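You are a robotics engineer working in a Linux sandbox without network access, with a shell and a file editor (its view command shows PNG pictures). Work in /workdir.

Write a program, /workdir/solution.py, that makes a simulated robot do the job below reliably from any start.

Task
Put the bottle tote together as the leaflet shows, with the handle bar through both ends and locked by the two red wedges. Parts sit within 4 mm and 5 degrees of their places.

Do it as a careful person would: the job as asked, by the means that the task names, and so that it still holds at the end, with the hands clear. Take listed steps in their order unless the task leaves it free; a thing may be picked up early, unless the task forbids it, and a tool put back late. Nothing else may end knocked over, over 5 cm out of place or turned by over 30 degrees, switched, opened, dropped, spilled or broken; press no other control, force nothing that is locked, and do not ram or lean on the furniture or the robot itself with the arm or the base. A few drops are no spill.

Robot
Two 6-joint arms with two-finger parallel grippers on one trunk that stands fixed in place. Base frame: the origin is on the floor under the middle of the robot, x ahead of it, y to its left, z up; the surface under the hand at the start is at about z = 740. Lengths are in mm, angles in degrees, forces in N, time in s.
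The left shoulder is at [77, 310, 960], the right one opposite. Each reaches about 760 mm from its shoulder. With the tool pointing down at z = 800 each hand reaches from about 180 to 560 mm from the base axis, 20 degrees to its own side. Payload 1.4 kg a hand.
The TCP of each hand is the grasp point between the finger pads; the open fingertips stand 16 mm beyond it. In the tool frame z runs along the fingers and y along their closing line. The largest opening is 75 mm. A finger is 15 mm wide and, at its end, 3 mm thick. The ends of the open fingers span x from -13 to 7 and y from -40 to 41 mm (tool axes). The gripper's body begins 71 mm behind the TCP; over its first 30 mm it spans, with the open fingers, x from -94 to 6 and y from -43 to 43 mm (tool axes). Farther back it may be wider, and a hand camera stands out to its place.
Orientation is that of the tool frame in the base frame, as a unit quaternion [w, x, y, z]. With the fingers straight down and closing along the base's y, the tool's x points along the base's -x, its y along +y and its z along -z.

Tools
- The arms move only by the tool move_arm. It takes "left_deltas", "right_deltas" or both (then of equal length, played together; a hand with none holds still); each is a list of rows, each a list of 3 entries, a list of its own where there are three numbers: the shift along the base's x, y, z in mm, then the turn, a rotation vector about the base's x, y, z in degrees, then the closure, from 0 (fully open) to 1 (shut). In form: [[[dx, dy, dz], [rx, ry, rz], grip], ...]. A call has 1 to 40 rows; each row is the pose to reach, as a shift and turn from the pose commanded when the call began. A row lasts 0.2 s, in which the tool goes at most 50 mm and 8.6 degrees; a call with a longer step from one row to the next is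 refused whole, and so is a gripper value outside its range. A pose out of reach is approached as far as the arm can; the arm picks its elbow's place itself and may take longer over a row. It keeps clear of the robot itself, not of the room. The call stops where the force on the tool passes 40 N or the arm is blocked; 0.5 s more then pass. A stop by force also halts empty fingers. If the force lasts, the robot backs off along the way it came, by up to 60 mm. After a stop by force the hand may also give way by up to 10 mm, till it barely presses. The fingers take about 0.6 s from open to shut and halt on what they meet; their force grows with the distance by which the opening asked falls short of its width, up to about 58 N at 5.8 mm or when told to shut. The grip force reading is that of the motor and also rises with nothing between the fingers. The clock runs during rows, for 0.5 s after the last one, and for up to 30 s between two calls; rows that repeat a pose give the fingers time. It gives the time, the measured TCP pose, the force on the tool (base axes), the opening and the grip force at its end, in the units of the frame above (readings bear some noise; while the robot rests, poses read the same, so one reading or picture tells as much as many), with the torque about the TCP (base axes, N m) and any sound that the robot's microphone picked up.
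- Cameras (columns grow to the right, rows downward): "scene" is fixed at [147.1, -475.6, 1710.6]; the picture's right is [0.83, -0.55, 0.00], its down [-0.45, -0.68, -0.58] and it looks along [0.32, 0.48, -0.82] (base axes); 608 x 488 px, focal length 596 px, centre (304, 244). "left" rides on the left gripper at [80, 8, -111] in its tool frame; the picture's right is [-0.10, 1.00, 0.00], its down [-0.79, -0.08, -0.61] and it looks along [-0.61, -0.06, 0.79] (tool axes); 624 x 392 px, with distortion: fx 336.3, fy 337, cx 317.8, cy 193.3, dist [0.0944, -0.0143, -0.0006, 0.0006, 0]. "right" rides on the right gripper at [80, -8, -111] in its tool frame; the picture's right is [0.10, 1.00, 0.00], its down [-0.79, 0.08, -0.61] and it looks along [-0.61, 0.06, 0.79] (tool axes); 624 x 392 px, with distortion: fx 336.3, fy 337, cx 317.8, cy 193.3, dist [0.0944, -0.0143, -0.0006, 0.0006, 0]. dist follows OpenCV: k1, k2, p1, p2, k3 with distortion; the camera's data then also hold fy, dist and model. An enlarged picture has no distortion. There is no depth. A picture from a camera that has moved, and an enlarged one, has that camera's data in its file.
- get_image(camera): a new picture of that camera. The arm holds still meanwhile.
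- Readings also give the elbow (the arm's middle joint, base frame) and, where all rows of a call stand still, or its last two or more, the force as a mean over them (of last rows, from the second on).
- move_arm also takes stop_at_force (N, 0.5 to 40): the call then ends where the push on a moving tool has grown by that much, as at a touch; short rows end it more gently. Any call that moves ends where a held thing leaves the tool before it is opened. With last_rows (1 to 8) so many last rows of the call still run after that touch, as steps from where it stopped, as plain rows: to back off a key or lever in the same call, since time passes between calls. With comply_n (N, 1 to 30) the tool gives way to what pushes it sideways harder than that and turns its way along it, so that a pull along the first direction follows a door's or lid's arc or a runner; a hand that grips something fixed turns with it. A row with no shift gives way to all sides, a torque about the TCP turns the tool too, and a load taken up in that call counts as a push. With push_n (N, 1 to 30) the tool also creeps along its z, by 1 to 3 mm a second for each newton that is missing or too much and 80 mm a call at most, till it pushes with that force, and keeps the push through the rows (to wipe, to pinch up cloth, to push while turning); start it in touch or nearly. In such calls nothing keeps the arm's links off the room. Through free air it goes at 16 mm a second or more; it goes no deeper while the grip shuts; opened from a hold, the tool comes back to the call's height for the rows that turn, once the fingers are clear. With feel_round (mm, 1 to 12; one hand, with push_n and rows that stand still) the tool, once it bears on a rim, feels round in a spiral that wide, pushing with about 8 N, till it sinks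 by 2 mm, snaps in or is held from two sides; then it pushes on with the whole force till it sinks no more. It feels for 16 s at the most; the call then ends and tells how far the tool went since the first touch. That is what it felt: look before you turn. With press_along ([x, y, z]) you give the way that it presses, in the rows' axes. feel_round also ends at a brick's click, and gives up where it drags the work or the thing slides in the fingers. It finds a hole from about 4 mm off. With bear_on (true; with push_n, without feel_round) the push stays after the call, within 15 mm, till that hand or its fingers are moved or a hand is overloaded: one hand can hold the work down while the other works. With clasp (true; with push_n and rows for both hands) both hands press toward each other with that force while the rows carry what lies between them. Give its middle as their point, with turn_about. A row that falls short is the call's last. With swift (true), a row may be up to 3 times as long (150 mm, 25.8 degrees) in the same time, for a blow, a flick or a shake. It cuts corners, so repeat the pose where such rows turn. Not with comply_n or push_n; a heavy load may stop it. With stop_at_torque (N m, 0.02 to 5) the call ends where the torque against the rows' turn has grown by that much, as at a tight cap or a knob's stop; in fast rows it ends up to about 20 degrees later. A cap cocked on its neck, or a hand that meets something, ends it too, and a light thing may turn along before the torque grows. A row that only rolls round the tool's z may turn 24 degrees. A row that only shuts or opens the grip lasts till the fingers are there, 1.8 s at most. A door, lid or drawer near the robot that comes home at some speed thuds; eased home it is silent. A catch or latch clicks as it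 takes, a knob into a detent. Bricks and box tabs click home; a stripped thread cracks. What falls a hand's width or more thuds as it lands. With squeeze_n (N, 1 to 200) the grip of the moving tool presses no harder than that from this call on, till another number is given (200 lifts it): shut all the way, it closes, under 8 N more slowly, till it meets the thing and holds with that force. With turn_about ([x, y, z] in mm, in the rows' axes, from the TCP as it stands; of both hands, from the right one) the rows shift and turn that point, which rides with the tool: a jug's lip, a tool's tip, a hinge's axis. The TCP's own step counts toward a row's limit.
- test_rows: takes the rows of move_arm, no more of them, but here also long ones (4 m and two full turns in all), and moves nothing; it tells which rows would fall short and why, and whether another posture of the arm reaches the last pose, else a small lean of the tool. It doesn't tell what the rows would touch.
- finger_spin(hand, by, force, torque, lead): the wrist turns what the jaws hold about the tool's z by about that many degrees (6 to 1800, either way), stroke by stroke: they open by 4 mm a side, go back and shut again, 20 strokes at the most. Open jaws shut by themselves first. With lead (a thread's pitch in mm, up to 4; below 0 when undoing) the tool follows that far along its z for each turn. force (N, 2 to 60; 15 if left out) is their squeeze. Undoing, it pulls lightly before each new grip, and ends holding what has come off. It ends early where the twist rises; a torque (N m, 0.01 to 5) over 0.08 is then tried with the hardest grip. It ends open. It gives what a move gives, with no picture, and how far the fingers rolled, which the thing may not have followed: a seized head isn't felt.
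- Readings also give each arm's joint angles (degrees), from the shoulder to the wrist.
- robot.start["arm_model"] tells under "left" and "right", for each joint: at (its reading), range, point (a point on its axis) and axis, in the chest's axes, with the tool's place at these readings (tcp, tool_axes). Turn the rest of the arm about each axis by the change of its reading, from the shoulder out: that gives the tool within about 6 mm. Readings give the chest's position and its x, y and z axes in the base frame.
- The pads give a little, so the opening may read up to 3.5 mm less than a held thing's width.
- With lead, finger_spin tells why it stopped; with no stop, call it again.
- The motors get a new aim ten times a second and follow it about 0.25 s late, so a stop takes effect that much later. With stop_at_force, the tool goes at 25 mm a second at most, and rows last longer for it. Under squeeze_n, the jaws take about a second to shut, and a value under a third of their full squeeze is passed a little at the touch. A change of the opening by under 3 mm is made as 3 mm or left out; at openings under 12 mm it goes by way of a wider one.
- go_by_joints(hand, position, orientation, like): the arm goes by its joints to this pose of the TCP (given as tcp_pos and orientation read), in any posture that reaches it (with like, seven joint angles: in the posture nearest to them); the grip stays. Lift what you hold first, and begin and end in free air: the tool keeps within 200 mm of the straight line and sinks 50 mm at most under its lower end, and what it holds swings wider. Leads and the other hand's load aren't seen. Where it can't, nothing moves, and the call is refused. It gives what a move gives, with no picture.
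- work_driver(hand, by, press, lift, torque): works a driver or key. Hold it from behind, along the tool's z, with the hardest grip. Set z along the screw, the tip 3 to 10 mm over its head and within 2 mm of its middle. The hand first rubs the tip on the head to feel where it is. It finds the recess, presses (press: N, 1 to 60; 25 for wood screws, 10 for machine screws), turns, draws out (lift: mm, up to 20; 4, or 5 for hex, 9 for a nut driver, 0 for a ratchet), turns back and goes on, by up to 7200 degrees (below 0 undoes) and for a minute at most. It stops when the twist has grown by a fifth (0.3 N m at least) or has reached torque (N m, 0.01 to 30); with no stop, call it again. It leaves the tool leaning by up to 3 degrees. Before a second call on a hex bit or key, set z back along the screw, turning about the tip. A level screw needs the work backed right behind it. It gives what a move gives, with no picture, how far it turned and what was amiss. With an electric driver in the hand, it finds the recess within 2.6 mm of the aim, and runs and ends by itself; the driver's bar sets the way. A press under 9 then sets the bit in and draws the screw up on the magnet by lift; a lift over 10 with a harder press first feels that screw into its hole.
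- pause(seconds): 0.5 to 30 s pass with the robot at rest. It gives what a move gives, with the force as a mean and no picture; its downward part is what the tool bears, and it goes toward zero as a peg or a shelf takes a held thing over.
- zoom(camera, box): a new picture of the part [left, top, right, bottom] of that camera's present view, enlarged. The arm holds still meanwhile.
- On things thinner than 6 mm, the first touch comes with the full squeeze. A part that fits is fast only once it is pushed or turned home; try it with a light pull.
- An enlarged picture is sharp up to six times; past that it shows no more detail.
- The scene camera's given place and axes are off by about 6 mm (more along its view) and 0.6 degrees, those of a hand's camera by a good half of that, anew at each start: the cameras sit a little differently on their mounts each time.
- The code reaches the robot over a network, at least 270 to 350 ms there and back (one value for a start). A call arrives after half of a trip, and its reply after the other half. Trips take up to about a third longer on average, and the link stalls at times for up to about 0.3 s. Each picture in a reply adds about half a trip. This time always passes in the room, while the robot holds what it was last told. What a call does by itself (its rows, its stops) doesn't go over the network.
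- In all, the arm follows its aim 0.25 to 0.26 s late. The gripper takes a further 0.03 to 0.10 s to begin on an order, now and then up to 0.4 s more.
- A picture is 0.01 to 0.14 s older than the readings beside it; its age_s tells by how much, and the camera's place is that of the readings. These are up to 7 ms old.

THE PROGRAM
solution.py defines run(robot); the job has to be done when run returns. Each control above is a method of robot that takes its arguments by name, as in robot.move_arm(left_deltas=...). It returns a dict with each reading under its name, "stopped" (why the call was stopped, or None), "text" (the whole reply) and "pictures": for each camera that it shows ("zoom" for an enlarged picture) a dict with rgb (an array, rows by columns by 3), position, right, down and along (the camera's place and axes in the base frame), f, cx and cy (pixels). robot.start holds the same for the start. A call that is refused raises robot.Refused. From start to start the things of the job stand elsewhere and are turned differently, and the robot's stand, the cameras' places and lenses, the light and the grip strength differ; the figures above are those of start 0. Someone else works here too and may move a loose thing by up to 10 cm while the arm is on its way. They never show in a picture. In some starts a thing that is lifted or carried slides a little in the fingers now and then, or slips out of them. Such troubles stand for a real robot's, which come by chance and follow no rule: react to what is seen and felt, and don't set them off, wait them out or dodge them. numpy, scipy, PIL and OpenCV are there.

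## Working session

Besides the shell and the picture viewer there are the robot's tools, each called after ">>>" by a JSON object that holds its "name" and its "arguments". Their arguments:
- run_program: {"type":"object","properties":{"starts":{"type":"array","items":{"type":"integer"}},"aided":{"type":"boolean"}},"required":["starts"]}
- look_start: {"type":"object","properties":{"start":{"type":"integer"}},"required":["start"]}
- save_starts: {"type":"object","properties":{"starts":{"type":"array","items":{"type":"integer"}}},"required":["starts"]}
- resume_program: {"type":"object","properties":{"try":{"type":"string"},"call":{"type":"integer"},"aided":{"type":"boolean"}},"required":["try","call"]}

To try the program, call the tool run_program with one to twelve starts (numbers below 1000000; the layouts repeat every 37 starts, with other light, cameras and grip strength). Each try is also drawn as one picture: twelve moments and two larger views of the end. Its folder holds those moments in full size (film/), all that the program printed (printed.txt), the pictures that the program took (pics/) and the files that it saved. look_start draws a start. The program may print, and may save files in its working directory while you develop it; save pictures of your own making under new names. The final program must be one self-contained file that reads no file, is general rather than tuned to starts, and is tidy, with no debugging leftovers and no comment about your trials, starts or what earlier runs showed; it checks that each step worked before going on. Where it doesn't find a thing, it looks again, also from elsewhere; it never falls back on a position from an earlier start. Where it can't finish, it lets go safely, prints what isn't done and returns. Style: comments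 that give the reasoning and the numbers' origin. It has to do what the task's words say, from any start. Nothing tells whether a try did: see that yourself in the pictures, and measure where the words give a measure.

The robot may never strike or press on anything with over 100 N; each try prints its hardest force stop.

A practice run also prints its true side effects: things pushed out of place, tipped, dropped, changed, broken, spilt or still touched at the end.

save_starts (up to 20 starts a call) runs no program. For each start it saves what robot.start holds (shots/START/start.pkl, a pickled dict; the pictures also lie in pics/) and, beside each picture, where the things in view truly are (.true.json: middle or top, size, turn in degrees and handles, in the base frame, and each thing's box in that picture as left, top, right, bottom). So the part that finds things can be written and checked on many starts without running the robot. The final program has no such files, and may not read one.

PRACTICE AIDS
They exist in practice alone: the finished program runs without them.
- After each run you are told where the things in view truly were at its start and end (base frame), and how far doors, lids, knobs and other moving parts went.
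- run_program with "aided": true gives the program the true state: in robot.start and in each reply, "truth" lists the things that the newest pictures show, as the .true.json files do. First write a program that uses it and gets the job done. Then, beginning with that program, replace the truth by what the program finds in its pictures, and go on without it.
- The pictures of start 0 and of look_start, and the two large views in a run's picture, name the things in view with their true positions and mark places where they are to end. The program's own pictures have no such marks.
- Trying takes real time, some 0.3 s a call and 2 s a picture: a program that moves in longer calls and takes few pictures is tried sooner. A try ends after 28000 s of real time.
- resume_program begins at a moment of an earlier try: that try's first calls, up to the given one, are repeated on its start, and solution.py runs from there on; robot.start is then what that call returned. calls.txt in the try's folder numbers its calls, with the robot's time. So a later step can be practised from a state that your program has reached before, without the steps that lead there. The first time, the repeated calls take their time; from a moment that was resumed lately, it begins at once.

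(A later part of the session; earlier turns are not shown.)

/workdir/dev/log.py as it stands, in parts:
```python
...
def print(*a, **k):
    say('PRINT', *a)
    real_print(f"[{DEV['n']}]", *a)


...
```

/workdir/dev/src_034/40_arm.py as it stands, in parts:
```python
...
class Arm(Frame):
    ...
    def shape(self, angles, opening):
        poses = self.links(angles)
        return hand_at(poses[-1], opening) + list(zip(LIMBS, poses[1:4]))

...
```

```bash
cd /workdir && sed -n 1,420p solution.py
```

```text
"""Puts the bottle tote together as its leaflet shows: ends, long divider, short divider, rails, handle bar, wedges.

The joints have 1.5 mm of play, while the arms are soft and their readings are millimetres and degrees off.  So all
is done by sight: the edges of a model of the kit are fitted to the pictures, which places cameras, hands and parts
to about half a millimetre.  While one hand puts a part in, the other holds its camera to the joint.

No sequence of moves is fixed.  Before each step the program takes stock of what is in place, searches for what has
slipped or been moved, and plans the next grip from there: take a part up, pass it to the other hand, or put it in.
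A step that its check doesn't bear out raises Trouble, and stock is taken again.
"""

import copy
from collections import Counter
from contextlib import contextmanager, suppress
from functools import cached_property, reduce
from itertools import product, takewhile

import cv2
import numpy as np
from numpy.linalg import inv
from scipy.linalg import block_diag, eigh
from scipy.sparse.csgraph import dijkstra
from scipy.spatial import ConvexHull
from scipy.spatial.transform import Rotation

# ---------------------------------------------------------------------------
# Poses and solids.  Lengths in mm, angles in degrees, poses as 4 x 4 matrices.
# ---------------------------------------------------------------------------

X, Y, Z = np.eye(3)
RANDOM = np.random.default_rng(0)


def unit(v):
    return v / np.maximum(np.linalg.norm(v, axis=-1, keepdims=True), 1e-12)


def pose(at=(0, 0, 0), turn=(0, 0, 0)):
    """A pose from a position and a rotation vector or matrix."""
    T = np.eye(4)
    turn = np.asarray(turn, float)
    T[:3, :3] = turn if turn.ndim == 2 else Rotation.from_rotvec(turn, degrees=True).as_matrix()
    T[:3, 3] = at
    return T


def apply(T, points):
    return np.asarray(points, float) @ T[:3, :3].T + T[:3, 3]


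def turn_of(T):
    return Rotation.from_matrix(T[:3, :3]).as_rotvec(degrees=True)


def moved(T, step, pivot=None):
    """T shifted by step[:3] and turned by step[3:] about pivot (its own origin by default)."""
    pivot = T[:3, 3] if pivot is None else np.asarray(pivot, float)
    return pose(pivot + step[:3], step[3:]) @ pose(-pivot) @ T


def shifted(T, by):
    return pose(by) @ T


def step_between(A, B, pivot=None):
    """The step for which moved(A, step, pivot) is B."""
    pivot = A[:3, 3] if pivot is None else np.asarray(pivot, float)
    D = B @ inv(A)
    return np.r_[apply(D, pivot) - pivot, turn_of(D)]


def between(A, B, count):
    """count evenly spaced poses on the straight way from A to B, B being the last."""
    step = step_between(A, B)
    return [moved(A, step * (k + 1) / count) for k in range(count)]


def box(xs, ys, zs):
    return np.array([(x, y, z) for x in xs for y in ys for z in zs], float)


def slab(outline, thickness):
    """A convex outline in the x-z plane, made into a plate."""
    return np.array([(x, y, z) for x, z in outline for y in (-thickness / 2, thickness / 2)], float)


def both(*pieces, flip=(-1, 1, 1)):
    """The pieces and their mirror images."""
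    return list(pieces) + [piece * flip for piece in pieces]


class Solid:
    """A union of convex pieces, each given by its corners, all of one material."""

    def __init__(self, pieces, material, outlined=True):
        self.pieces, self.material = pieces, material
        self.corners = np.vstack(pieces)
        self.centre = (self.corners.min(0) + self.corners.max(0)) / 2
        self.size = np.ptp(self.corners, axis=0)
        self.long_axis = np.eye(3)[self.size.argmax()]
        self.radius = np.linalg.norm(self.corners - self.centre, axis=1).max()
        faces = [np.unique(ConvexHull(piece).equations.round(6), axis=0) for piece in pieces]
        # Distances are reckoned from planes; those of a box around each piece keep them fair beyond sharp edges.
        boxes = [np.c_[np.r_[np.eye(3), -np.eye(3)], np.r_[-piece.max(0), piece.min(0)]].round(6) for piece in pieces]
        planes = [np.unique(np.vstack(pair) + 0.0, axis=0) for pair in zip(faces, boxes)]
        most = max(map(len, planes))
        self.planes = np.array([np.vstack([p] + [p[:1]] * (most - len(p))) for p in planes])
        lines = [line for piece, f in zip(pieces, faces) for line in self._hull_edges(piece, f)]
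        self.skin = np.unique(np.vstack([np.linspace(a, b, 2 + int(np.linalg.norm(b - a) / 9))
                                         for a, b, _ in lines]).round(1), axis=0)
        filling = self.centre + self.size * (RANDOM.random((3000, 3)) - 0.5)
        self.filling = filling[self.distance(filling) < -0.5]
        self.weight = self.size.prod() * len(self.filling) / len(filling) * 6e-6  # N, as wood of 0.6 g/cm3
        edges = [run for line in lines for run in self._creases(*line)] if outlined else []
        edges = np.unique(np.reshape(edges, (-1, 3, 3)).round(2), axis=0)
        self.edges, self.mitres = edges[:, :2], edges[:, 2]

    @staticmethod
    def _hull_edges(piece, faces):
        """Each edge's two ends and its mitre: how the edge would shift if both of its faces moved out by 1."""
        on = np.abs(piece @ faces[:, :3].T + faces[:, 3]) < 0.01
        piece, on = piece[on.sum(1) >= 3], on[on.sum(1) >= 3]
        return [[*sorted((piece[i], piece[j]), key=tuple), np.linalg.pinv(faces[on[i] & on[j], :3], 1e-3).sum(1)]
                for i in range(len(piece)) for j in range(i)
                if (on[i] & on[j]).sum() >= 2 and np.abs(piece[i] - piece[j]).max() > 0.01]

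    def _creases(self, a, b, mitre):
        """The stretches of a piece's edge that are edges of the whole solid, not seams in a face."""
        along = unit(b - a)
        u = unit(np.cross(along, (0.3, 0.5, 0.8)))
        angles = np.arange(24)[:, None] * np.pi / 12
        ring = 0.1 * (np.cos(angles) * u + np.sin(angles) * np.cross(along, u))
        stops = np.linspace(a, b, 2 + min(int(np.linalg.norm(b - a) * 2), 230))
        inside = (self.distance(((stops[1:] + stops[:-1]) / 2)[:, None] + ring) < 1e-4).sum(1)
        bounds = np.flatnonzero(np.diff(np.r_[0, ~np.isin(inside, (12, 24)), 0])).reshape(-1, 2)
        return [[*stops[run], mitre * (inside[run.sum() // 2] < 12)]  # a hollow edge has no mitre
                for run in bounds if np.linalg.norm(np.diff(stops[run], axis=0)) > 2]

    def distance(self, points):
        """How far points lie outside (at the least); negative inside."""
        heights = self.planes[..., :3] @ points.reshape(-1, 3).T + self.planes[..., 3:]
        return heights.max(1).min(0).reshape(points.shape[:-1])

    def hit(self, origin, rays):
        """For each ray, the multiple of it at which it enters the solid, and the normal there."""
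        normals = self.planes[..., :3]
        slope = (rays @ normals.reshape(-1, 3).T).reshape(len(rays), *normals.shape[:2]) + 1e-12
        reach = -(normals @ origin + self.planes[..., 3]) / slope
        entries = np.where(slope < 0, reach, -np.inf)
        enter, leave = entries.max(2), np.where(slope > 0, reach, np.inf).min(2)
        enter[(enter >= leave) | (enter <= 0)] = np.inf
        each, piece = np.arange(len(rays)), enter.argmin(1)
        return enter[each, piece], normals[piece, entries[each, piece].argmax(1)]


def bottom(solid, T):
    return apply(T, solid.corners)[:, 2].min()


class Frame:
    """A pose in the world that may ride on another frame, as a held part rides on a hand."""

    def __init__(self, T=np.eye(4), parent=None, pivot=(0, 0, 0)):
        self.parent, self.local, self.pivot = parent, T, np.asarray(pivot, float)

    @property
    def T(self):
        return self.local if self.parent is None else self.parent.T @ self.local

    @T.setter
    def T(self, T):
        self.local = T if self.parent is None else inv(self.parent.T) @ T

    @property
    def centre(self):
        return apply(self.T, self.pivot)

    def ride_on(self, parent):
        T = self.T
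        self.parent = parent
        self.T = T

    def rides_on(self, other):
        return self is other or (self.parent is not None and self.parent.rides_on(other))


class Body(Frame):
    """A solid somewhere in the world."""

    def __init__(self, name, solid, T=np.eye(4), parent=None):
        super().__init__(T, parent, solid.centre)
        self.name, self.solid = name, solid
        self.lost = False  # whether its pose is in doubt, so that it has to be looked for


def cast(origin, rays, bodies):
    """What each ray meets first: depth, index of the body (-1: none) and normal."""
    depth, which, normal = np.full(len(rays), np.inf), np.full(len(rays), -1), np.zeros((len(rays), 3))
    directions = unit(rays)
    for index, body in enumerate(bodies):
        T = body.T
        to_body = apply(T, body.solid.centre) - origin
        near = np.flatnonzero(to_body @ to_body - (directions @ to_body) ** 2 < body.solid.radius ** 2)
        if len(near):
            reach, facing = body.solid.hit((origin - T[:3, 3]) @ T[:3, :3], rays[near] @ T[:3, :3])
            first = reach < depth[near]
            near = near[first]
            depth[near], which[near], normal[near] = reach[first], index, facing[first] @ T[:3, :3].T
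    return depth, which, normal


class Obstacles:
    """Solids at fixed poses, laid out for quick tests of how far other solids stay from them."""

    def __init__(self, placed):
        self.placed = placed
        most = max(solid.planes.shape[1] for solid, _ in placed)
        self.planes = np.concatenate([np.pad(solid.planes, ((0, 0), (0, most - solid.planes.shape[1]), (0, 0)), "edge")
                                      @ inv(T) for solid, T in placed])
        pieces = [apply(T, piece) for solid, T in placed for piece in solid.pieces]
        self.low, self.high = np.array([p.min(0) for p in pieces]), np.array([p.max(0) for p in pieces])
        self.skin = np.vstack([apply(T, solid.skin) for solid, T in placed]).T.copy()

    def gap(self, placed, enough):
        """The least distance of the placed solids from these, counted no farther than enough."""
        least = enough
        for solid, T in placed:
            corners = apply(T, solid.corners)
            low, high = corners.min(0) - least, corners.max(0) + least
            planes = self.planes[((self.low < high) & (self.high > low)).all(1)]
            if len(planes):
                planes = planes @ T
                least = min(least, (planes[..., :3] @ solid.skin.T + planes[..., 3:]).max(1).min())
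                near = self.skin[:, ((self.skin > low[:, None]) & (self.skin < high[:, None])).all(0)]
                if near.size:
                    least = min(least, solid.distance((near.T - T[:3, 3]) @ T[:3, :3]).min())
            if least < -3:
                break
        return least

    CELL, CORNER, CELLS = 3, np.array([-330, -600, -21]), np.array([250, 400, 100])  # a grid over the table

    @cached_property
    def _grid(self):
        grid = np.full(self.CELLS, 9, np.int8)
        for planes, low, high in zip(self.planes, self.low - 9, self.high + 9):
            low, high = np.clip(np.ceil(([low, high] - self.CORNER) / self.CELL), 0, self.CELLS).astype(int)
            cells = tuple(map(slice, low, high))
            x, y, z = (start + self.CELL * index for start, index in zip(self.CORNER, np.ogrid[cells]))
            heights = reduce(np.maximum, (a * x + b * y + c * z + d for a, b, c, d in planes))
            grid[cells] = np.minimum(grid[cells], np.clip(heights, -9, 9).round())
        return grid

    def rough_gaps(self, points):
        """The distances of a great many points at once, to half a cell and up to 9 mm."""
        cells = np.clip((points - self.CORNER) / self.CELL + 0.5, 0, self.CELLS - 1).astype(np.int32)
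        return self._grid[cells[..., 0], cells[..., 1], cells[..., 2]]


# ---------------------------------------------------------------------------
# The kit, measured in enlarged pictures.  A part's x runs along it, its y
# through its thickness, and its origin is the middle of its lower edge.  The
# world's origin is on the board under the middle of the tote's floor, with
# axes like the robot's.  Every joint has 1.5 mm of play.
# ---------------------------------------------------------------------------

END = Solid([box((-55, 55), (-6, 6), (0, 8)), box((-85, 85), (-6, 6), (8, 68)),
             box((-62.25, 62.25), (-6, 6), (68, 88)), slab([(-50, 88), (50, 88), (28, 150), (-28, 150)], 12),
             slab([(-28, 174), (28, 174), (28, 179), (20, 187), (-20, 187), (-28, 179)], 12)]
            + both(box((73.75, 85), (-6, 6), (68, 88)), box((11, 28), (-6, 6), (150, 174))), "cherry")
LONG = Solid([box((-87, 87), (-4, 4), (0, 41))] + both(box((4.75, 87), (-4, 4), (41, 76))), "pine")
SHORT = Solid([box((-61.5, 61.5), (-4, 4), (34, 68))] + both(box((4.75, 61.5), (-4, 4), (0, 34))), "pine")
RAIL = Solid([box((-115, 115), (-5, 5), (20, 40)), box((-87.25, 87.25), (-5, 5), (0, 20))]
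             + both(box((100.75, 115), (-5, 5), (0, 20))), "walnut")
BAR = Solid([box((-100, 100), (-10, 10), (0, 22))]
            + both(np.vstack([box((113.5, 125), (-10, 10), (0, 22)), box((128,), (-7, 7), (3, 19))]),
                   *both(box((100, 113.5), (4.25, 10), (0, 22)), flip=(1, -1, 1))), "pine")
WEDGE = Solid([slab([(-11, 30), (11, 30), (11, 60), (7, 64), (-7, 64), (-11, 60)], 12),
               box((-3.5, 3.5), (-6, 6), (0, 30))], "red")
# Notches as their x, the z of their two ends, and their width.
NOTCHES = {LONG: [(0, 41, 76, 9.5)], SHORT: [(0, 0, 34, 9.5)], RAIL: [(x, 0, 20, 13.5) for x in (-94, 94)]}

FLOOR = Solid([box((-85, 85), (-115, 115), (0, 10))]
              + both(box((-55.75, 55.75), (100.75, 115), (10, 18)), flip=(1, -1, 1))
              + both(box((55.75, 85), (-115, 115), (10, 18)), box((4.75, 55.75), (-87.25, 87.25), (10, 18))), "cherry")
BOARD = Solid([box((-105, 195), (-420, 420), (-15, 0))], "board")
TABLE = Solid([box((-330, 430), (-600, 600), (-45, -15))], "table", outlined=False)
# The leaflet's stand and the scrap pan behind the board, drawn large enough to hold them wherever they stand.
PROPS = Solid([np.vstack([box((220, 400), (-135, 355), (-15,)), box((355, 400), (-135, 355), (265,))]),
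               box((210, 320), (-345, -195), (-15, 16))], None, outlined=False)

ALONG_Y = (0, 0, -90)
STORED = {"far end": (END, pose((-15, 255, 0))), "near end": (END, pose((-15, 320, 0))),
          "long divider": (LONG, pose((30, -280, 0), ALONG_Y)), "short divider": (SHORT, pose((-25, 190, 0))),
          "rail 1": (RAIL, pose((-80, -280, 0), ALONG_Y)), "rail 2": (RAIL, pose((-25, -280, 0), ALONG_Y)),
          "bar": (BAR, pose((165, -280, 12), ALONG_Y)),
          "wedge 1": (WEDGE, pose((-70, 385, 3))), "wedge 2": (WEDGE, pose((0, 385, 3)))}


def holder(name):
    """The two strips between which a plate stands."""
    solid, T = STORED[name]
    inner = solid.size[1] / 2 + 1
    return [apply(T, strip) for strip in both(box((-45, 45), (inner, inner + 10), (0, 18)), flip=(1, -1, 1))]


HOLDERS = Solid([strip for name in list(STORED)[:6] for strip in holder(name)]
                + both(box((86, 101), (-60, 60), (0, 12))) + both(box((-50, 50), (116, 131), (0, 12)), flip=(1, -1, 1))
                + [box((143, 187), (y - 6, y + 6), (0, 12)) for y in (-210, -350)]
                + [box((-95, 25), (367, 403), (0, 33))], "oak")


# ---------------------------------------------------------------------------
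# Seeing.  The edges of the modelled bodies are projected into the pictures and
# the poses of cameras and parts are adjusted till they lie on the real edges.
# ---------------------------------------------------------------------------

# Hue of each material as (log red/green, log blue/green), which shading and shadows
# hardly change, and how far it strays.
HUES = {"cherry": (0.69, -0.51, 0.23), "walnut": (0.34, -0.26, 0.17), "pine": (0.26, -0.47, 0.17),
        "red": (1.1, -0.43, 0.3), "oak": (0.39, -0.51, 0.17), "board": (0.03, -0.06, 0.17),
        "table": (-0.2, -0.29, 0.15), "robot": (0.03, -0.07, 0.17), None: (0.15, -0.2, 0.65)}


def hue(rgb):
    # The offset keeps the grain of dark pixels from turning into colour; the square undoes the cameras'
    # flattening of bright tones.
    logs = np.log(rgb + 8.0) + 0.65 * (rgb / 255) ** 2
    return logs[..., (0, 2)] - logs[..., 1:2]


def looks_of(bodies, which):
    return np.array([HUES[body.solid.material] for body in bodies] + [HUES[None]])[which]


class Camera(Frame):
    def __init__(self, name, T, parent=None, picture=None):
        super().__init__(T, parent)
        self.name, self.tint = name, np.zeros(2)
        self.whole = picture and View(self, picture)

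    def window(self, points):
        """The box of the picture's shape that takes in the points; None if their middle is out of sight."""
        view = self.whole
        pixels, depth = view.project(points)
        if depth.min() < 20 or not view.shows(pixels.mean(0), 10):
            return None
        low, high = np.clip(view.raw(pixels).min(0), 0, view.size), np.clip(view.raw(pixels).max(0), 0, view.size)
        half = view.size / 2 * np.clip(((high - low) / view.size).max(), 1 / 6, 1)  # sharp up to six times
        middle = np.clip((low + high) / 2, half, view.size - half)
        return [int(edge) for edge in np.r_[middle - half, middle + half]]


class View:
    """One picture of a camera.  Pixels are those of an ideal pinhole; the lens is undone on reading."""

    blur = 0.2  # mm by which the parts' eased corners shift their edges

    def __init__(self, camera, picture, screens=()):
        self.picture = picture
        self.screens = list(screens)  # the robot's own bodies, which may be in the way
        self.camera, self.f, self.fy = camera, picture["f"], picture.get("fy", picture["f"])
        self.middle = np.array([picture["cx"], picture["cy"]])
        self.lens = picture.get("dist")
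        self.rgb = cv2.GaussianBlur(picture["rgb"].astype(np.float32), (0, 0), 0.7)
        self.size = np.array(self.rgb.shape[1::-1])

    def frozen(self):
        """A copy that stays true when the robot moves on, to the 0.6 mm to which its camera was placed."""
        view = copy.copy(self)
        view.blur = 0.6
        view.camera = Camera(self.camera.name, self.camera.T)
        view.camera.tint = self.camera.tint
        view.screens = [Body(body.name, body.solid, body.T) for body in self.screens]
        return view

    def project(self, points):
        seen = apply(inv(self.camera.T), points)
        return self.middle + self.f * seen[..., :2] / np.maximum(seen[..., 2:], 1e-6), seen[..., 2]

    def rays(self, pixels):
        """Directions of the pixels, scaled to a depth of one."""
        flat = (np.reshape(pixels, (-1, 2)) - self.middle) / self.f
        return np.c_[flat, np.ones(len(flat))] @ self.camera.T[:3, :3].T

    def raw(self, pixels):
        """Where the pixels lie in the picture as taken (OpenCV's lens model)."""
        if self.lens is None:
            return pixels
        x, y = np.moveaxis(np.clip((pixels - self.middle) / self.f, -1.3, 1.3), -1, 0)
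        k1, k2, p1, p2, k3 = self.lens[:5]
        r2 = x * x + y * y
        swell = 1 + r2 * (k1 + r2 * (k2 + r2 * k3))
        return self.middle + np.stack([self.f * (x * swell + 2 * p1 * x * y + p2 * (r2 + 2 * x * x)),
                                       self.fy * (y * swell + 2 * p2 * x * y + p1 * (r2 + 2 * y * y))], -1)

    def shows(self, pixels, border=4):
        raw = self.raw(pixels)
        return ((raw > border) & (raw < self.size - border)).all(-1)

    def colours(self, pixels):
        grid = (self.raw(pixels).reshape(len(pixels), -1, 2) - 0.5).astype(np.float32)
        return cv2.remap(self.rgb, grid, None, cv2.INTER_LINEAR,
                         borderMode=cv2.BORDER_REPLICATE).reshape(*pixels.shape[:-1], 3)


class Marks:
    """Short stretches of the bodies' edges that a view should show, and the edges found near them."""

    LENGTH = 22  # px: long enough to average out grain, short enough to stand a few degrees of turn
    KEPT = 6     # candidate edges per stretch
    EASING = 0.58  # mm: the radius to which the parts' edges are rounded, as measured in enlarged pictures

    def __init__(self, view, bodies, wanted):
        self.view, self.bodies = view, bodies + view.screens
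        bodies = self.bodies
        chosen = [body.solid.edges[:None if body in wanted else 0] for body in bodies]
        ends, edge = self._cut(np.concatenate([apply(body.T, edges) for body, edges in zip(bodies, chosen)]))
        owner = np.repeat(np.arange(len(bodies)), list(map(len, chosen)))[edge]
        mitre = np.concatenate([body.solid.mitres[:len(edges)] @ body.T[:3, :3].T
```

>>> {"name": "run_program", "arguments": {"starts": [32,33,34,35,36,156,158,159,160,161,162,163], "aided": false}}

```text
start 32: the program ran to its end; ended at 1721 s after 630 calls; force stops 0; side effects: none; picture: runs/035_start32/film.png
truly, at the start (base frame, mm): tote end middle [460.0, 370.0, 849.0], turned 0.0 degrees; tote end middle [460.0, 305.0, 849.0], turned 0.0 degrees; long divider middle [505.0, -230.0, 793.0], turned -90.0 degrees; short divider middle [450.0, 240.0, 789.0], turned 0.0 degrees; side rail middle [346.0, -228.0, 745.0], turned -91.0 degrees; side rail middle [450.0, -230.0, 775.0], turned -90.0 degrees; handle bar middle [640.0, -230.0, 778.0], turned -90.0 degrees; tusk wedge middle [405.0, 435.0, 790.0], turned 0.0 degrees; tusk wedge middle [475.0, 435.0, 790.0], turned 0.0 degrees; tote floor middle [475.0, 50.0, 764.0], turned -90.0 degrees; tote board middle [520.0, 50.0, 764.0], turned -90.0 degrees
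truly, at the end (base frame, mm): tote end middle [475.0, -44.0, 859.0], turned 0.0 degrees; tote end middle [475.0, 144.0, 859.0], turned 0.0 degrees; long divider middle [475.0, 50.0, 803.0], turned -90.0 degrees; short divider middle [474.0, 50.0, 807.0], turned 0.0 degrees; side rail middle [407.0, 50.0, 833.0], turned -90.0 degrees; side rail middle [543.0, 50.0, 833.0], turned 90.0 degrees; handle bar middle [475.0, 49.0, 926.0], turned -90.0 degrees; tusk wedge middle [476.0, 156.0, 939.0], turned 0.0 degrees; tusk wedge middle [475.0, -58.0, 939.0], turned -1.0 degrees
the rail 2 has slid in the fingers
the rail doesn't go in

start 33: the program ran to its end; ended at 1239 s after 528 calls; force stops 0; side effects: none; picture: runs/035_start33/film.png
truly, at the start (base frame, mm): tote end middle [510.0, 320.0, 849.0], turned 0.0 degrees; tote end middle [510.0, 255.0, 849.0], turned 0.0 degrees; long divider middle [555.0, -280.0, 793.0], turned -90.0 degrees; short divider middle [500.0, 190.0, 789.0], turned 0.0 degrees; side rail middle [523.0, -261.0, 775.0], turned 90.0 degrees; side rail middle [500.0, -280.0, 775.0], turned -90.0 degrees; handle bar middle [690.0, -280.0, 778.0], turned -90.0 degrees; tusk wedge middle [455.0, 385.0, 790.0], turned 0.0 degrees; tusk wedge middle [525.0, 385.0, 790.0], turned 0.0 degrees
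truly, at the end (base frame, mm): tote end middle [526.0, 94.0, 859.0], turned 0.0 degrees; tote end middle [525.0, -94.0, 859.0], turned 0.0 degrees; long divider middle [525.0, 0.0, 803.0], turned -90.0 degrees; short divider middle [525.0, 0.0, 807.0], turned 0.0 degrees; side rail middle [458.0, 0.0, 833.0], turned 90.0 degrees; side rail middle [594.0, 1.0, 833.0], turned -90.0 degrees; handle bar middle [526.0, 1.0, 926.0], turned 90.0 degrees; tusk wedge middle [526.0, -106.0, 939.0], turned -1.0 degrees; tusk wedge middle [526.0, 107.0, 939.0], turned 0.0 degrees
the part slipped out of the fingers

start 34: the program ran to its end; ended at 1354 s after 512 calls; force stops 0; side effects: none; picture: runs/035_start34/film.png
truly, at the start (base frame, mm): tote end middle [460.0, 320.0, 849.0], turned 0.0 degrees; tote end middle [460.0, 255.0, 849.0], turned 0.0 degrees; long divider middle [505.0, -280.0, 793.0], turned -90.0 degrees; short divider middle [450.0, 190.0, 789.0], turned 0.0 degrees; side rail middle [342.0, -235.0, 745.0], turned 89.0 degrees; side rail middle [427.0, -341.0, 773.0], turned -90.0 degrees; handle bar middle [640.0, -280.0, 778.0], turned -90.0 degrees; tusk wedge middle [405.0, 385.0, 790.0], turned 0.0 degrees; tusk wedge middle [475.0, 385.0, 790.0], turned 0.0 degrees
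truly, at the end (base frame, mm): tote end middle [476.0, 93.0, 859.0], turned 0.0 degrees; tote end middle [475.0, -94.0, 859.0], turned 0.0 degrees; long divider middle [476.0, 0.0, 803.0], turned -90.0 degrees; short divider middle [476.0, 0.0, 807.0], turned 0.0 degrees; side rail middle [407.0, 0.0, 833.0], turned -90.0 degrees; side rail middle [544.0, 0.0, 833.0], turned 90.0 degrees; handle bar middle [476.0, 1.0, 926.0], turned -90.0 degrees; tusk wedge middle [477.0, 108.0, 939.0], turned 0.0 degrees; tusk wedge middle [475.0, -106.0, 939.0], turned -1.0 degrees

start 35: the program ran to its end; ended at 1598 s after 542 calls; force stops 0; side effects: none; picture: runs/035_start35/film.png
truly, at the start (base frame, mm): tote end middle [460.0, 320.0, 849.0], turned 0.0 degrees; tote end middle [460.0, 255.0, 849.0], turned 0.0 degrees; long divider middle [505.0, -280.0, 793.0], turned -90.0 degrees; short divider middle [450.0, 190.0, 789.0], turned 0.0 degrees; side rail middle [395.0, -280.0, 775.0], turned -90.0 degrees; side rail middle [450.0, -280.0, 775.0], turned -90.0 degrees; handle bar middle [640.0, -280.0, 778.0], turned -90.0 degrees; tusk wedge middle [405.0, 385.0, 790.0], turned 0.0 degrees; tusk wedge middle [475.0, 385.0, 790.0], turned 0.0 degrees; tote floor middle [475.0, 0.0, 764.0], turned -90.0 degrees; tote board middle [520.0, 0.0, 764.0], turned -90.0 degrees
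truly, at the end (base frame, mm): tote end middle [475.0, -94.0, 859.0], turned 0.0 degrees; tote end middle [476.0, 95.0, 859.0], turned 0.0 degrees; long divider middle [475.0, 1.0, 803.0], turned -90.0 degrees; short divider middle [475.0, 1.0, 807.0], turned 0.0 degrees; side rail middle [408.0, 0.0, 833.0], turned -90.0 degrees; side rail middle [543.0, 0.0, 833.0], turned -90.0 degrees; handle bar middle [476.0, 1.0, 926.0], turned -90.0 degrees; tusk wedge middle [477.0, 107.0, 939.0], turned 0.0 degrees; tusk wedge middle [475.0, -107.0, 939.0], turned -1.0 degrees
the part slipped out of the fingers

start 36: the program ran to its end; ended at 1040 s after 424 calls; force stops 0; side effects: none; picture: runs/035_start36/film.png
truly, at the start (base frame, mm): tote end middle [460.0, 320.0, 849.0], turned 0.0 degrees; tote end middle [460.0, 255.0, 849.0], turned 0.0 degrees; long divider middle [505.0, -280.0, 793.0], turned -90.0 degrees; short divider middle [450.0, 190.0, 789.0], turned 0.0 degrees; side rail middle [418.0, -246.0, 775.0], turned 93.0 degrees; side rail middle [450.0, -280.0, 775.0], turned -90.0 degrees; handle bar middle [640.0, -280.0, 778.0], turned -90.0 degrees; tusk wedge middle [405.0, 385.0, 790.0], turned 0.0 degrees; tusk wedge middle [475.0, 385.0, 790.0], turned 0.0 degrees; tote floor middle [475.0, 0.0, 764.0], turned -90.0 degrees; tote board middle [520.0, 0.0, 764.0], turned -90.0 degrees
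truly, at the end (base frame, mm): tote end middle [476.0, 94.0, 859.0], turned 0.0 degrees; tote end middle [475.0, -94.0, 859.0], turned 0.0 degrees; long divider middle [476.0, 1.0, 803.0], turned -90.0 degrees; short divider middle [476.0, 2.0, 807.0], turned 0.0 degrees; side rail middle [408.0, 0.0, 833.0], turned 90.0 degrees; side rail middle [544.0, 0.0, 833.0], turned -90.0 degrees; handle bar middle [475.0, 0.0, 926.0], turned -91.0 degrees; tusk wedge middle [477.0, 107.0, 939.0], turned -1.0 degrees; tusk wedge middle [475.0, -107.0, 939.0], turned -1.0 degrees

start 156: the program ran to its end; ended at 1330 s after 504 calls; force stops 0; side effects: none; picture: runs/035_start156/film.png
truly, at the start (base frame, mm): tote end middle [460.0, 320.0, 849.0], turned 0.0 degrees; tote end middle [460.0, 255.0, 849.0], turned 0.0 degrees; long divider middle [505.0, -280.0, 793.0], turned -90.0 degrees; short divider middle [450.0, 190.0, 789.0], turned 0.0 degrees; side rail middle [572.0, -340.0, 775.0], turned -105.0 degrees; side rail middle [450.0, -280.0, 775.0], turned -90.0 degrees; handle bar middle [640.0, -280.0, 778.0], turned -90.0 degrees; tusk wedge middle [405.0, 385.0, 790.0], turned 0.0 degrees; tusk wedge middle [475.0, 385.0, 790.0], turned 0.0 degrees
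truly, at the end (base frame, mm): tote end middle [476.0, 93.0, 859.0], turned 0.0 degrees; tote end middle [475.0, -94.0, 859.0], turned 0.0 degrees; long divider middle [476.0, -1.0, 803.0], turned -90.0 degrees; short divider middle [476.0, 0.0, 807.0], turned 0.0 degrees; side rail middle [544.0, -1.0, 833.0], turned -90.0 degrees; side rail middle [407.0, 0.0, 833.0], turned -90.0 degrees; handle bar middle [476.0, -2.0, 926.0], turned -90.0 degrees; tusk wedge middle [476.0, 105.0, 939.0], turned -1.0 degrees; tusk wedge middle [476.0, -108.0, 939.0], turned -1.0 degrees

start 158: the program ran to its end; ended at 1137 s after 462 calls; force stops 0; side effects: none; picture: runs/035_start158/film.png
truly, at the start (base frame, mm): tote end middle [460.0, 370.0, 849.0], turned 0.0 degrees; tote end middle [460.0, 305.0, 849.0], turned 0.0 degrees; long divider middle [505.0, -230.0, 793.0], turned -90.0 degrees; short divider middle [450.0, 240.0, 789.0], turned 0.0 degrees; side rail middle [395.0, -230.0, 775.0], turned -90.0 degrees; side rail middle [569.0, -223.0, 775.0], turned 100.0 degrees; handle bar middle [640.0, -230.0, 778.0], turned -90.0 degrees; tusk wedge middle [405.0, 435.0, 790.0], turned 0.0 degrees; tusk wedge middle [475.0, 435.0, 790.0], turned 0.0 degrees; tote floor middle [475.0, 50.0, 764.0], turned -90.0 degrees; tote board middle [520.0, 50.0, 764.0], turned -90.0 degrees
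truly, at the end (base frame, mm): tote end middle [475.0, -44.0, 859.0], turned 0.0 degrees; tote end middle [476.0, 144.0, 859.0], turned 0.0 degrees; long divider middle [476.0, 50.0, 803.0], turned -90.0 degrees; short divider middle [476.0, 50.0, 807.0], turned 0.0 degrees; side rail middle [544.0, 49.0, 833.0], turned -90.0 degrees; side rail middle [408.0, 50.0, 833.0], turned 90.0 degrees; handle bar middle [476.0, 50.0, 926.0], turned -90.0 degrees; tusk wedge middle [477.0, 157.0, 939.0], turned 0.0 degrees; tusk wedge middle [476.0, -57.0, 939.0], turned 0.0 degrees
the part slipped out of the fingers

start 159: the program ran to its end; ended at 1391 s after 476 calls; force stops 0; side effects: none; picture: runs/035_start159/film.png
truly, at the start (base frame, mm): tote end middle [460.0, 320.0, 849.0], turned 0.0 degrees; tote end middle [460.0, 255.0, 849.0], turned 0.0 degrees; long divider middle [505.0, -280.0, 793.0], turned -90.0 degrees; short divider middle [450.0, 190.0, 789.0], turned 0.0 degrees; side rail middle [360.0, -183.0, 774.0], turned 160.0 degrees; side rail middle [594.0, -339.0, 775.0], turned 82.0 degrees; handle bar middle [640.0, -280.0, 778.0], turned -90.0 degrees; tusk wedge middle [405.0, 385.0, 790.0], turned 0.0 degrees; tusk wedge middle [475.0, 385.0, 790.0], turned 0.0 degrees
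truly, at the end (base frame, mm): tote end middle [475.0, 93.0, 859.0], turned 0.0 degrees; tote end middle [475.0, -95.0, 859.0], turned 0.0 degrees; long divider middle [475.0, -1.0, 803.0], turned -90.0 degrees; short divider middle [475.0, -1.0, 807.0], turned 0.0 degrees; side rail middle [544.0, -1.0, 833.0], turned -90.0 degrees; side rail middle [408.0, -1.0, 833.0], turned 90.0 degrees; handle bar middle [476.0, -2.0, 926.0], turned -90.0 degrees; tusk wedge middle [476.0, 105.0, 939.0], turned 0.0 degrees; tusk wedge middle [475.0, -109.0, 939.0], turned -1.0 degrees

start 160: the program ran to its end; ended at 1362 s after 537 calls; force stops 0; side effects: none; picture: runs/035_start160/film.png
truly, at the start (base frame, mm): tote end middle [460.0, 320.0, 849.0], turned 0.0 degrees; tote end middle [460.0, 255.0, 849.0], turned 0.0 degrees; long divider middle [505.0, -280.0, 793.0], turned -90.0 degrees; short divider middle [450.0, 190.0, 789.0], turned 0.0 degrees; side rail middle [395.0, -280.0, 775.0], turned -90.0 degrees; side rail middle [567.0, -344.0, 775.0], turned 88.0 degrees; handle bar middle [640.0, -280.0, 778.0], turned -90.0 degrees; tusk wedge middle [405.0, 385.0, 790.0], turned 0.0 degrees; tusk wedge middle [475.0, 385.0, 790.0], turned 0.0 degrees
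truly, at the end (base frame, mm): tote end middle [476.0, 94.0, 859.0], turned 0.0 degrees; tote end middle [475.0, -94.0, 859.0], turned 0.0 degrees; long divider middle [475.0, 1.0, 803.0], turned -90.0 degrees; short divider middle [476.0, 1.0, 807.0], turned 0.0 degrees; side rail middle [544.0, -1.0, 833.0], turned -90.0 degrees; side rail middle [408.0, 0.0, 833.0], turned -90.0 degrees; handle bar middle [476.0, 0.0, 926.0], turned -90.0 degrees; tusk wedge middle [477.0, 106.0, 939.0], turned -1.0 degrees; tusk wedge middle [476.0, -107.0, 939.0], turned -1.0 degrees

start 161: the program ran to its end; ended at 1405 s after 538 calls; force stops 0; side effects: none; picture: runs/035_start161/film.png
truly, at the start (base frame, mm): tote end middle [460.0, 420.0, 849.0], turned 0.0 degrees; tote end middle [460.0, 355.0, 849.0], turned 0.0 degrees; long divider middle [505.0, -180.0, 793.0], turned -90.0 degrees; short divider middle [450.0, 290.0, 789.0], turned 0.0 degrees; side rail middle [395.0, -215.0, 775.0], turned 90.0 degrees; side rail middle [450.0, -180.0, 775.0], turned -90.0 degrees; handle bar middle [640.0, -180.0, 778.0], turned -90.0 degrees; tusk wedge middle [405.0, 485.0, 790.0], turned 0.0 degrees; tusk wedge middle [475.0, 485.0, 790.0], turned 0.0 degrees; tote floor middle [475.0, 100.0, 764.0], turned -90.0 degrees; tote board middle [520.0, 100.0, 764.0], turned -90.0 degrees
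truly, at the end (base frame, mm): tote end middle [475.0, 7.0, 859.0], turned 0.0 degrees; tote end middle [476.0, 194.0, 859.0], turned 0.0 degrees; long divider middle [475.0, 101.0, 803.0], turned -90.0 degrees; short divider middle [475.0, 101.0, 807.0], turned 0.0 degrees; side rail middle [543.0, 100.0, 833.0], turned 90.0 degrees; side rail middle [408.0, 101.0, 833.0], turned -90.0 degrees; handle bar middle [476.0, 100.0, 926.0], turned -90.0 degrees; tusk wedge middle [475.0, -7.0, 939.0], turned 0.0 degrees; tusk wedge middle [477.0, 207.0, 939.0], turned 0.0 degrees
the long divider has slid in the fingers

start 162: the program ran to its end; ended at 1276 s after 502 calls; force stops 0; side effects: none; picture: runs/035_start162/film.png
truly, at the start (base frame, mm): tote end middle [460.0, 370.0, 849.0], turned 0.0 degrees; tote end middle [460.0, 305.0, 849.0], turned 0.0 degrees; long divider middle [505.0, -230.0, 793.0], turned -90.0 degrees; short divider middle [450.0, 240.0, 789.0], turned 0.0 degrees; side rail middle [585.0, -271.0, 775.0], turned 78.0 degrees; side rail middle [450.0, -230.0, 775.0], turned -90.0 degrees; handle bar middle [640.0, -230.0, 778.0], turned -90.0 degrees; tusk wedge middle [405.0, 435.0, 790.0], turned 0.0 degrees; tusk wedge middle [475.0, 435.0, 790.0], turned 0.0 degrees
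truly, at the end (base frame, mm): tote end middle [475.0, -44.0, 859.0], turned 0.0 degrees; tote end middle [475.0, 145.0, 859.0], turned 0.0 degrees; long divider middle [476.0, 51.0, 803.0], turned -90.0 degrees; short divider middle [476.0, 51.0, 807.0], turned 0.0 degrees; side rail middle [408.0, 50.0, 833.0], turned 90.0 degrees; side rail middle [544.0, 50.0, 833.0], turned -90.0 degrees; handle bar middle [476.0, 50.0, 926.0], turned -90.0 degrees; tusk wedge middle [477.0, 157.0, 939.0], turned 0.0 degrees; tusk wedge middle [476.0, -57.0, 939.0], turned -1.0 degrees
the bar has slid in the fingers
the bar has moved

start 163: the program ran to its end; ended at 1159 s after 464 calls; force stops 0; side effects: none; picture: runs/035_start163/film.png
truly, at the start (base frame, mm): tote end middle [460.0, 320.0, 849.0], turned 0.0 degrees; tote end middle [460.0, 255.0, 849.0], turned 0.0 degrees; long divider middle [505.0, -280.0, 793.0], turned -90.0 degrees; short divider middle [450.0, 190.0, 789.0], turned 0.0 degrees; side rail middle [485.0, -148.0, 775.0], turned -7.0 degrees; side rail middle [566.0, -305.0, 775.0], turned 84.0 degrees; handle bar middle [640.0, -280.0, 778.0], turned -90.0 degrees; tusk wedge middle [405.0, 385.0, 790.0], turned 0.0 degrees; tusk wedge middle [475.0, 385.0, 790.0], turned 0.0 degrees
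truly, at the end (base frame, mm): tote end middle [476.0, 94.0, 859.0], turned 0.0 degrees; tote end middle [475.0, -94.0, 859.0], turned 0.0 degrees; long divider middle [476.0, 0.0, 803.0], turned -90.0 degrees; short divider middle [476.0, 0.0, 807.0], turned 0.0 degrees; side rail middle [544.0, 0.0, 833.0], turned -90.0 degrees; side rail middle [408.0, 0.0, 833.0], turned 90.0 degrees; handle bar middle [476.0, 0.0, 926.0], turned -90.0 degrees; tusk wedge middle [477.0, 106.0, 939.0], turned -1.0 degrees; tusk wedge middle [476.0, -107.0, 939.0], turned -1.0 degrees
```

```bash
cd /workdir && cat src/[0-8]*.py | cmp - solution.py && echo "plain build" ; ls runs/035_start32 runs/035_start32/film; for s in 32 33 34 35 36 156 158 159 160 161 162 163; do echo "== $s"; cat runs/035_start$s/printed.txt | cut -c1-160; done
```

```text
plain build
runs/035_start32:
calls.txt
film
film.png
pics
printed.txt
solution.py

runs/035_start32/film:
00_0s.png
01_45s.png
02_90s.png
03_170s.png
04_246s.png
05_375s.png
06_547s.png
07_793s.png
08_1105s.png
09_1300s.png
10_1535s.png
11_1721s.png
== 32
the rail 2 has slid in the fingers
the rail doesn't go in
== 33
the part slipped out of the fingers
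== 34
== 35
the part slipped out of the fingers
== 36
== 156
== 158
the part slipped out of the fingers
== 159
== 160
== 161
the long divider has slid in the fingers
== 162
the bar has slid in the fingers
the bar has moved
== 163
```

View /workdir/runs/035_start32/film.png

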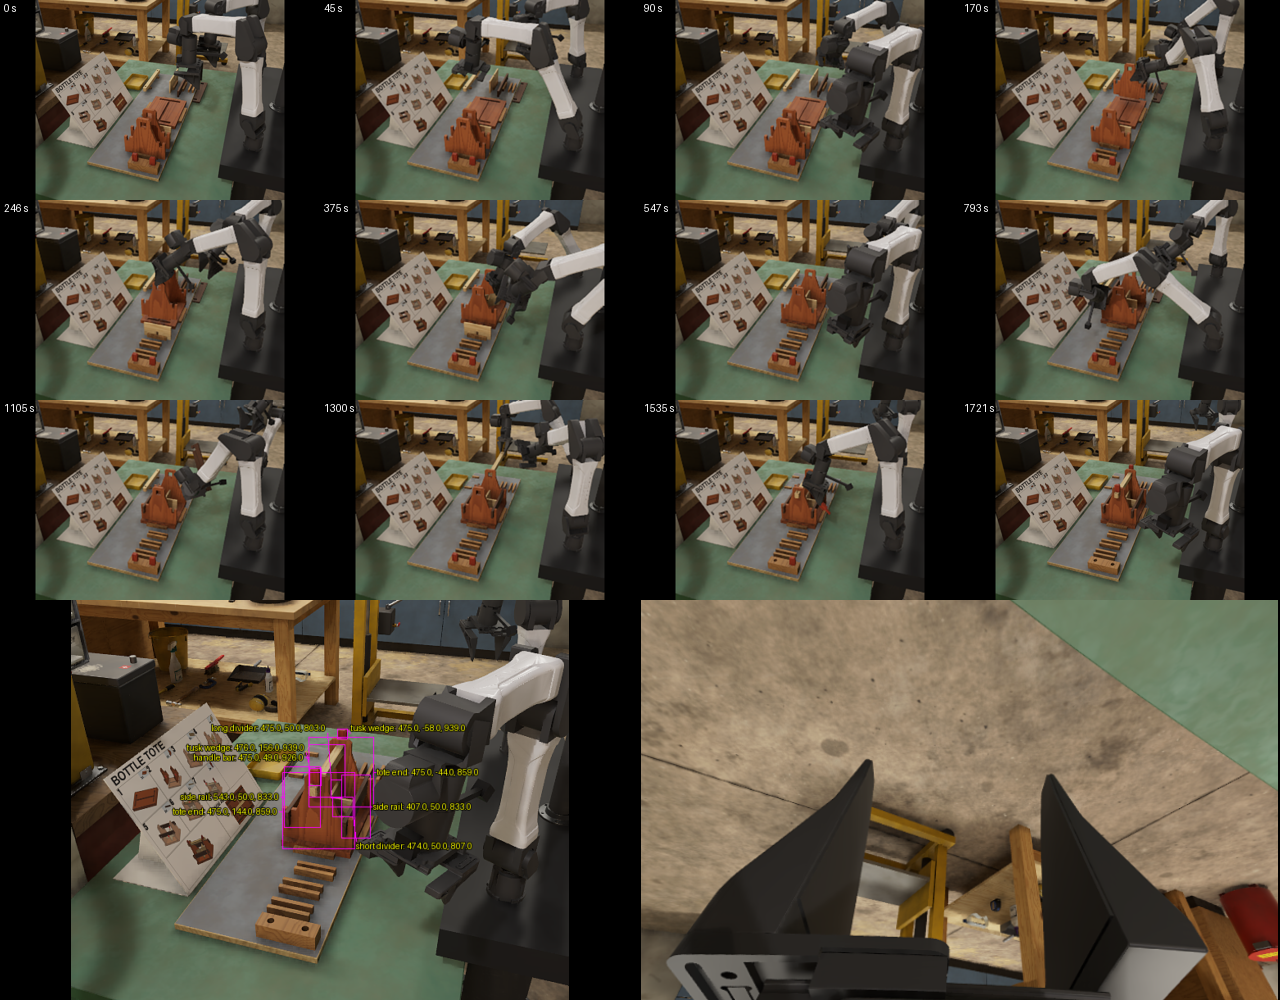

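```bash
cd /workdir && cat > dev/chk035.py <<'EOF'
import numpy as np
# true end middles as reported by run_program: ends, long, short, rails, bar, wedges
R = {
32:((475,50),[(475,-44,859),(475,144,859),(475,50,803),(474,50,807),(407,50,833),(543,50,833),(475,49,926),(476,156,939),(475,-58,939)]),
33:((525,0),[(526,94,859),(525,-94,859),(525,0,803),(525,0,807),(458,0,833),(594,1,833),(526,1,926),(526,-106,939),(526,107,939)]),
34:((475,0),[(476,93,859),(475,-94,859),(476,0,803),(476,0,807),(407,0,833),(544,0,833),(476,1,926),(477,108,939),(475,-106,939)]),
35:((475,0),[(475,-94,859),(476,95,859),(475,1,803),(475,1,807),(408,0,833),(543,0,833),(476,1,926),(477,107,939),(475,-107,939)]),
36:((475,0),[(476,94,859),(475,-94,859),(476,1,803),(476,2,807),(408,0,833),(544,0,833),(475,0,926),(477,107,939),(475,-107,939)]),
156:((475,0),[(476,93,859),(475,-94,859),(476,-1,803),(476,0,807),(544,-1,833),(407,0,833),(476,-2,926),(476,105,939),(476,-108,939)]),
158:((475,50),[(475,-44,859),(476,144,859),(476,50,803),(476,50,807),(544,49,833),(408,50,833),(476,50,926),(477,157,939),(476,-57,939)]),
159:((475,0),[(475,93,859),(475,-95,859),(475,-1,803),(475,-1,807),(544,-1,833),(408,-1,833),(476,-2,926),(476,105,939),(475,-109,939)]),
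160:((475,0),[(476,94,859),(475,-94,859),(475,1,803),(476,1,807),(544,-1,833),(408,0,833),(476,0,926),(477,106,939),(476,-107,939)]),
161:((475,100),[(475,7,859),(476,194,859),(475,101,803),(475,101,807),(543,100,833),(408,101,833),(476,100,926),(475,-7,939),(477,207,939)]),
162:((475,50),[(475,-44,859),(475,145,859),(476,51,803),(476,51,807),(408,50,833),(544,50,833),(476,50,926),(477,157,939),(476,-57,939)]),
163:((475,0),[(476,94,859),(475,-94,859),(476,0,803),(476,0,807),(544,0,833),(408,0,833),(476,0,926),(477,106,939),(476,-107,939)]),
}
G = [[(0,94,859),(0,-94,859)]]*2+[[(0,0,803)],[(0,0,807)]]+[[(68,0,833),(-68,0,833)]]*2+[[(0,0,926)]]+[[(0,107,939),(0,-107,939)]]*2
for s,(o,ps) in R.items():
    e=[min(np.linalg.norm(np.subtract(p,(*o,0))-g) for g in gs) for p,gs in zip(ps,G)]
    print(s, 'worst %.1f mm'%max(e))
EOF
python3 dev/chk035.py
python3 - <<'EOF'
import glob, cv2, numpy as np
tiles=[]
for s in [32,33,34,35,36,156,158,159,160,161,162,163]:
    f=sorted(glob.glob(f'/workdir/runs/035_start{s}/film/*.png'))[-1]
    im=cv2.imread(f); h,w=im.shape[:2]
    im=cv2.resize(im,(456,int(456*h/w)),interpolation=cv2.INTER_AREA)
    im=cv2.copyMakeBorder(im,0,max(0,366-im.shape[0]),0,0,cv2.BORDER_CONSTANT)[:366]
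    cv2.putText(im,str(s),(6,24),0,0.8,(0,255,255),2); tiles.append(im)
cv2.imwrite('/workdir/dev/ends035.jpg',np.vstack([np.hstack(tiles[i:i+4]) for i in (0,4,8)]),[1,90])
EOF
```

```text
32 worst 1.4 mm
33 worst 1.4 mm
34 worst 2.2 mm
35 worst 2.0 mm
36 worst 2.2 mm
156 worst 2.2 mm
158 worst 2.0 mm
159 worst 2.2 mm
160 worst 2.2 mm
161 worst 2.0 mm
162 worst 2.0 mm
163 worst 2.2 mm
```

View /workdir/dev/ends035.jpg

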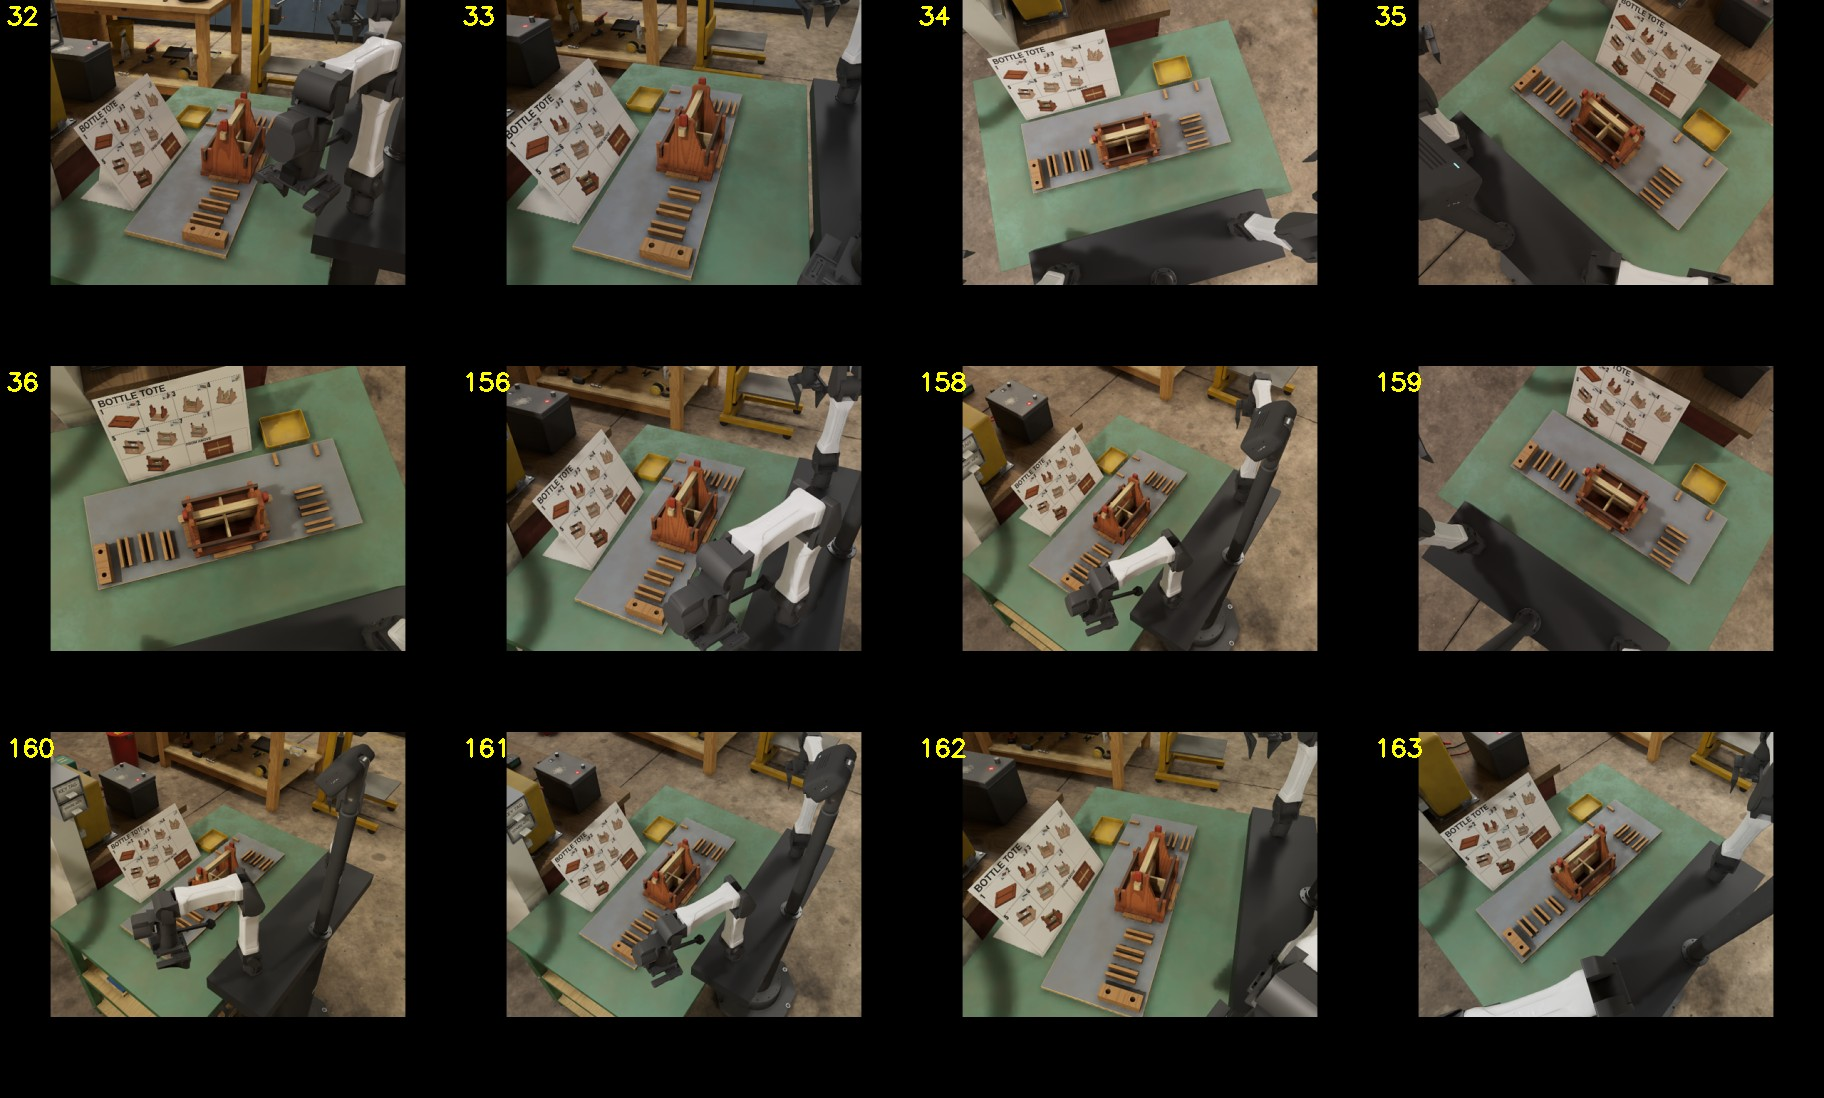

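```bash
cd /workdir && grep -n -i "start [0-9]\|trial\|earlier run\|debug\|todo\|xxx\|practice\|tried on\|in runs\|aided" solution.py | head; echo ---; grep -n "print(" solution.py; echo ---; awk 'length>120' solution.py | wc -l; python3 -m pyflakes solution.py 2>&1 | head -5; echo ---; sed -n '/^def run(/,$p' solution.py
```

```text
499:    """The step of the frames on which most stretches agree, by trial of many guided guesses.
683:            trials = {"wider": [(believed, factor * spread) for factor in (6, 6, 20, 20)],
693:                trials[stage] = [(guess, 6 * spread) for guess in likely_holds(part, believed, pads, views, bodies)]
694:            rival = max((attempt(*trial) for trial in trials[stage]), key=lambda fit: fit.score, default=best)
---
2407:            print(f"there is no grasp that gets the {job.name} to its place")
2447:                print(mishap)
2457:                print(mishap)
2630:        print(f"Not finished: {reason}.  Still to go in:", ", ".join(job.name for job in assembly.jobs if not job.part))
---
0
python3.13: No module named pyflakes
---
def run(robot):
    assembly = Assembly(robot)
    try:
        assembly.assemble()
    except DeadEnd as reason:
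        print(f"Not finished: {reason}.  Still to go in:", ", ".join(job.name for job in assembly.jobs if not job.part))
    assembly.leave()
```

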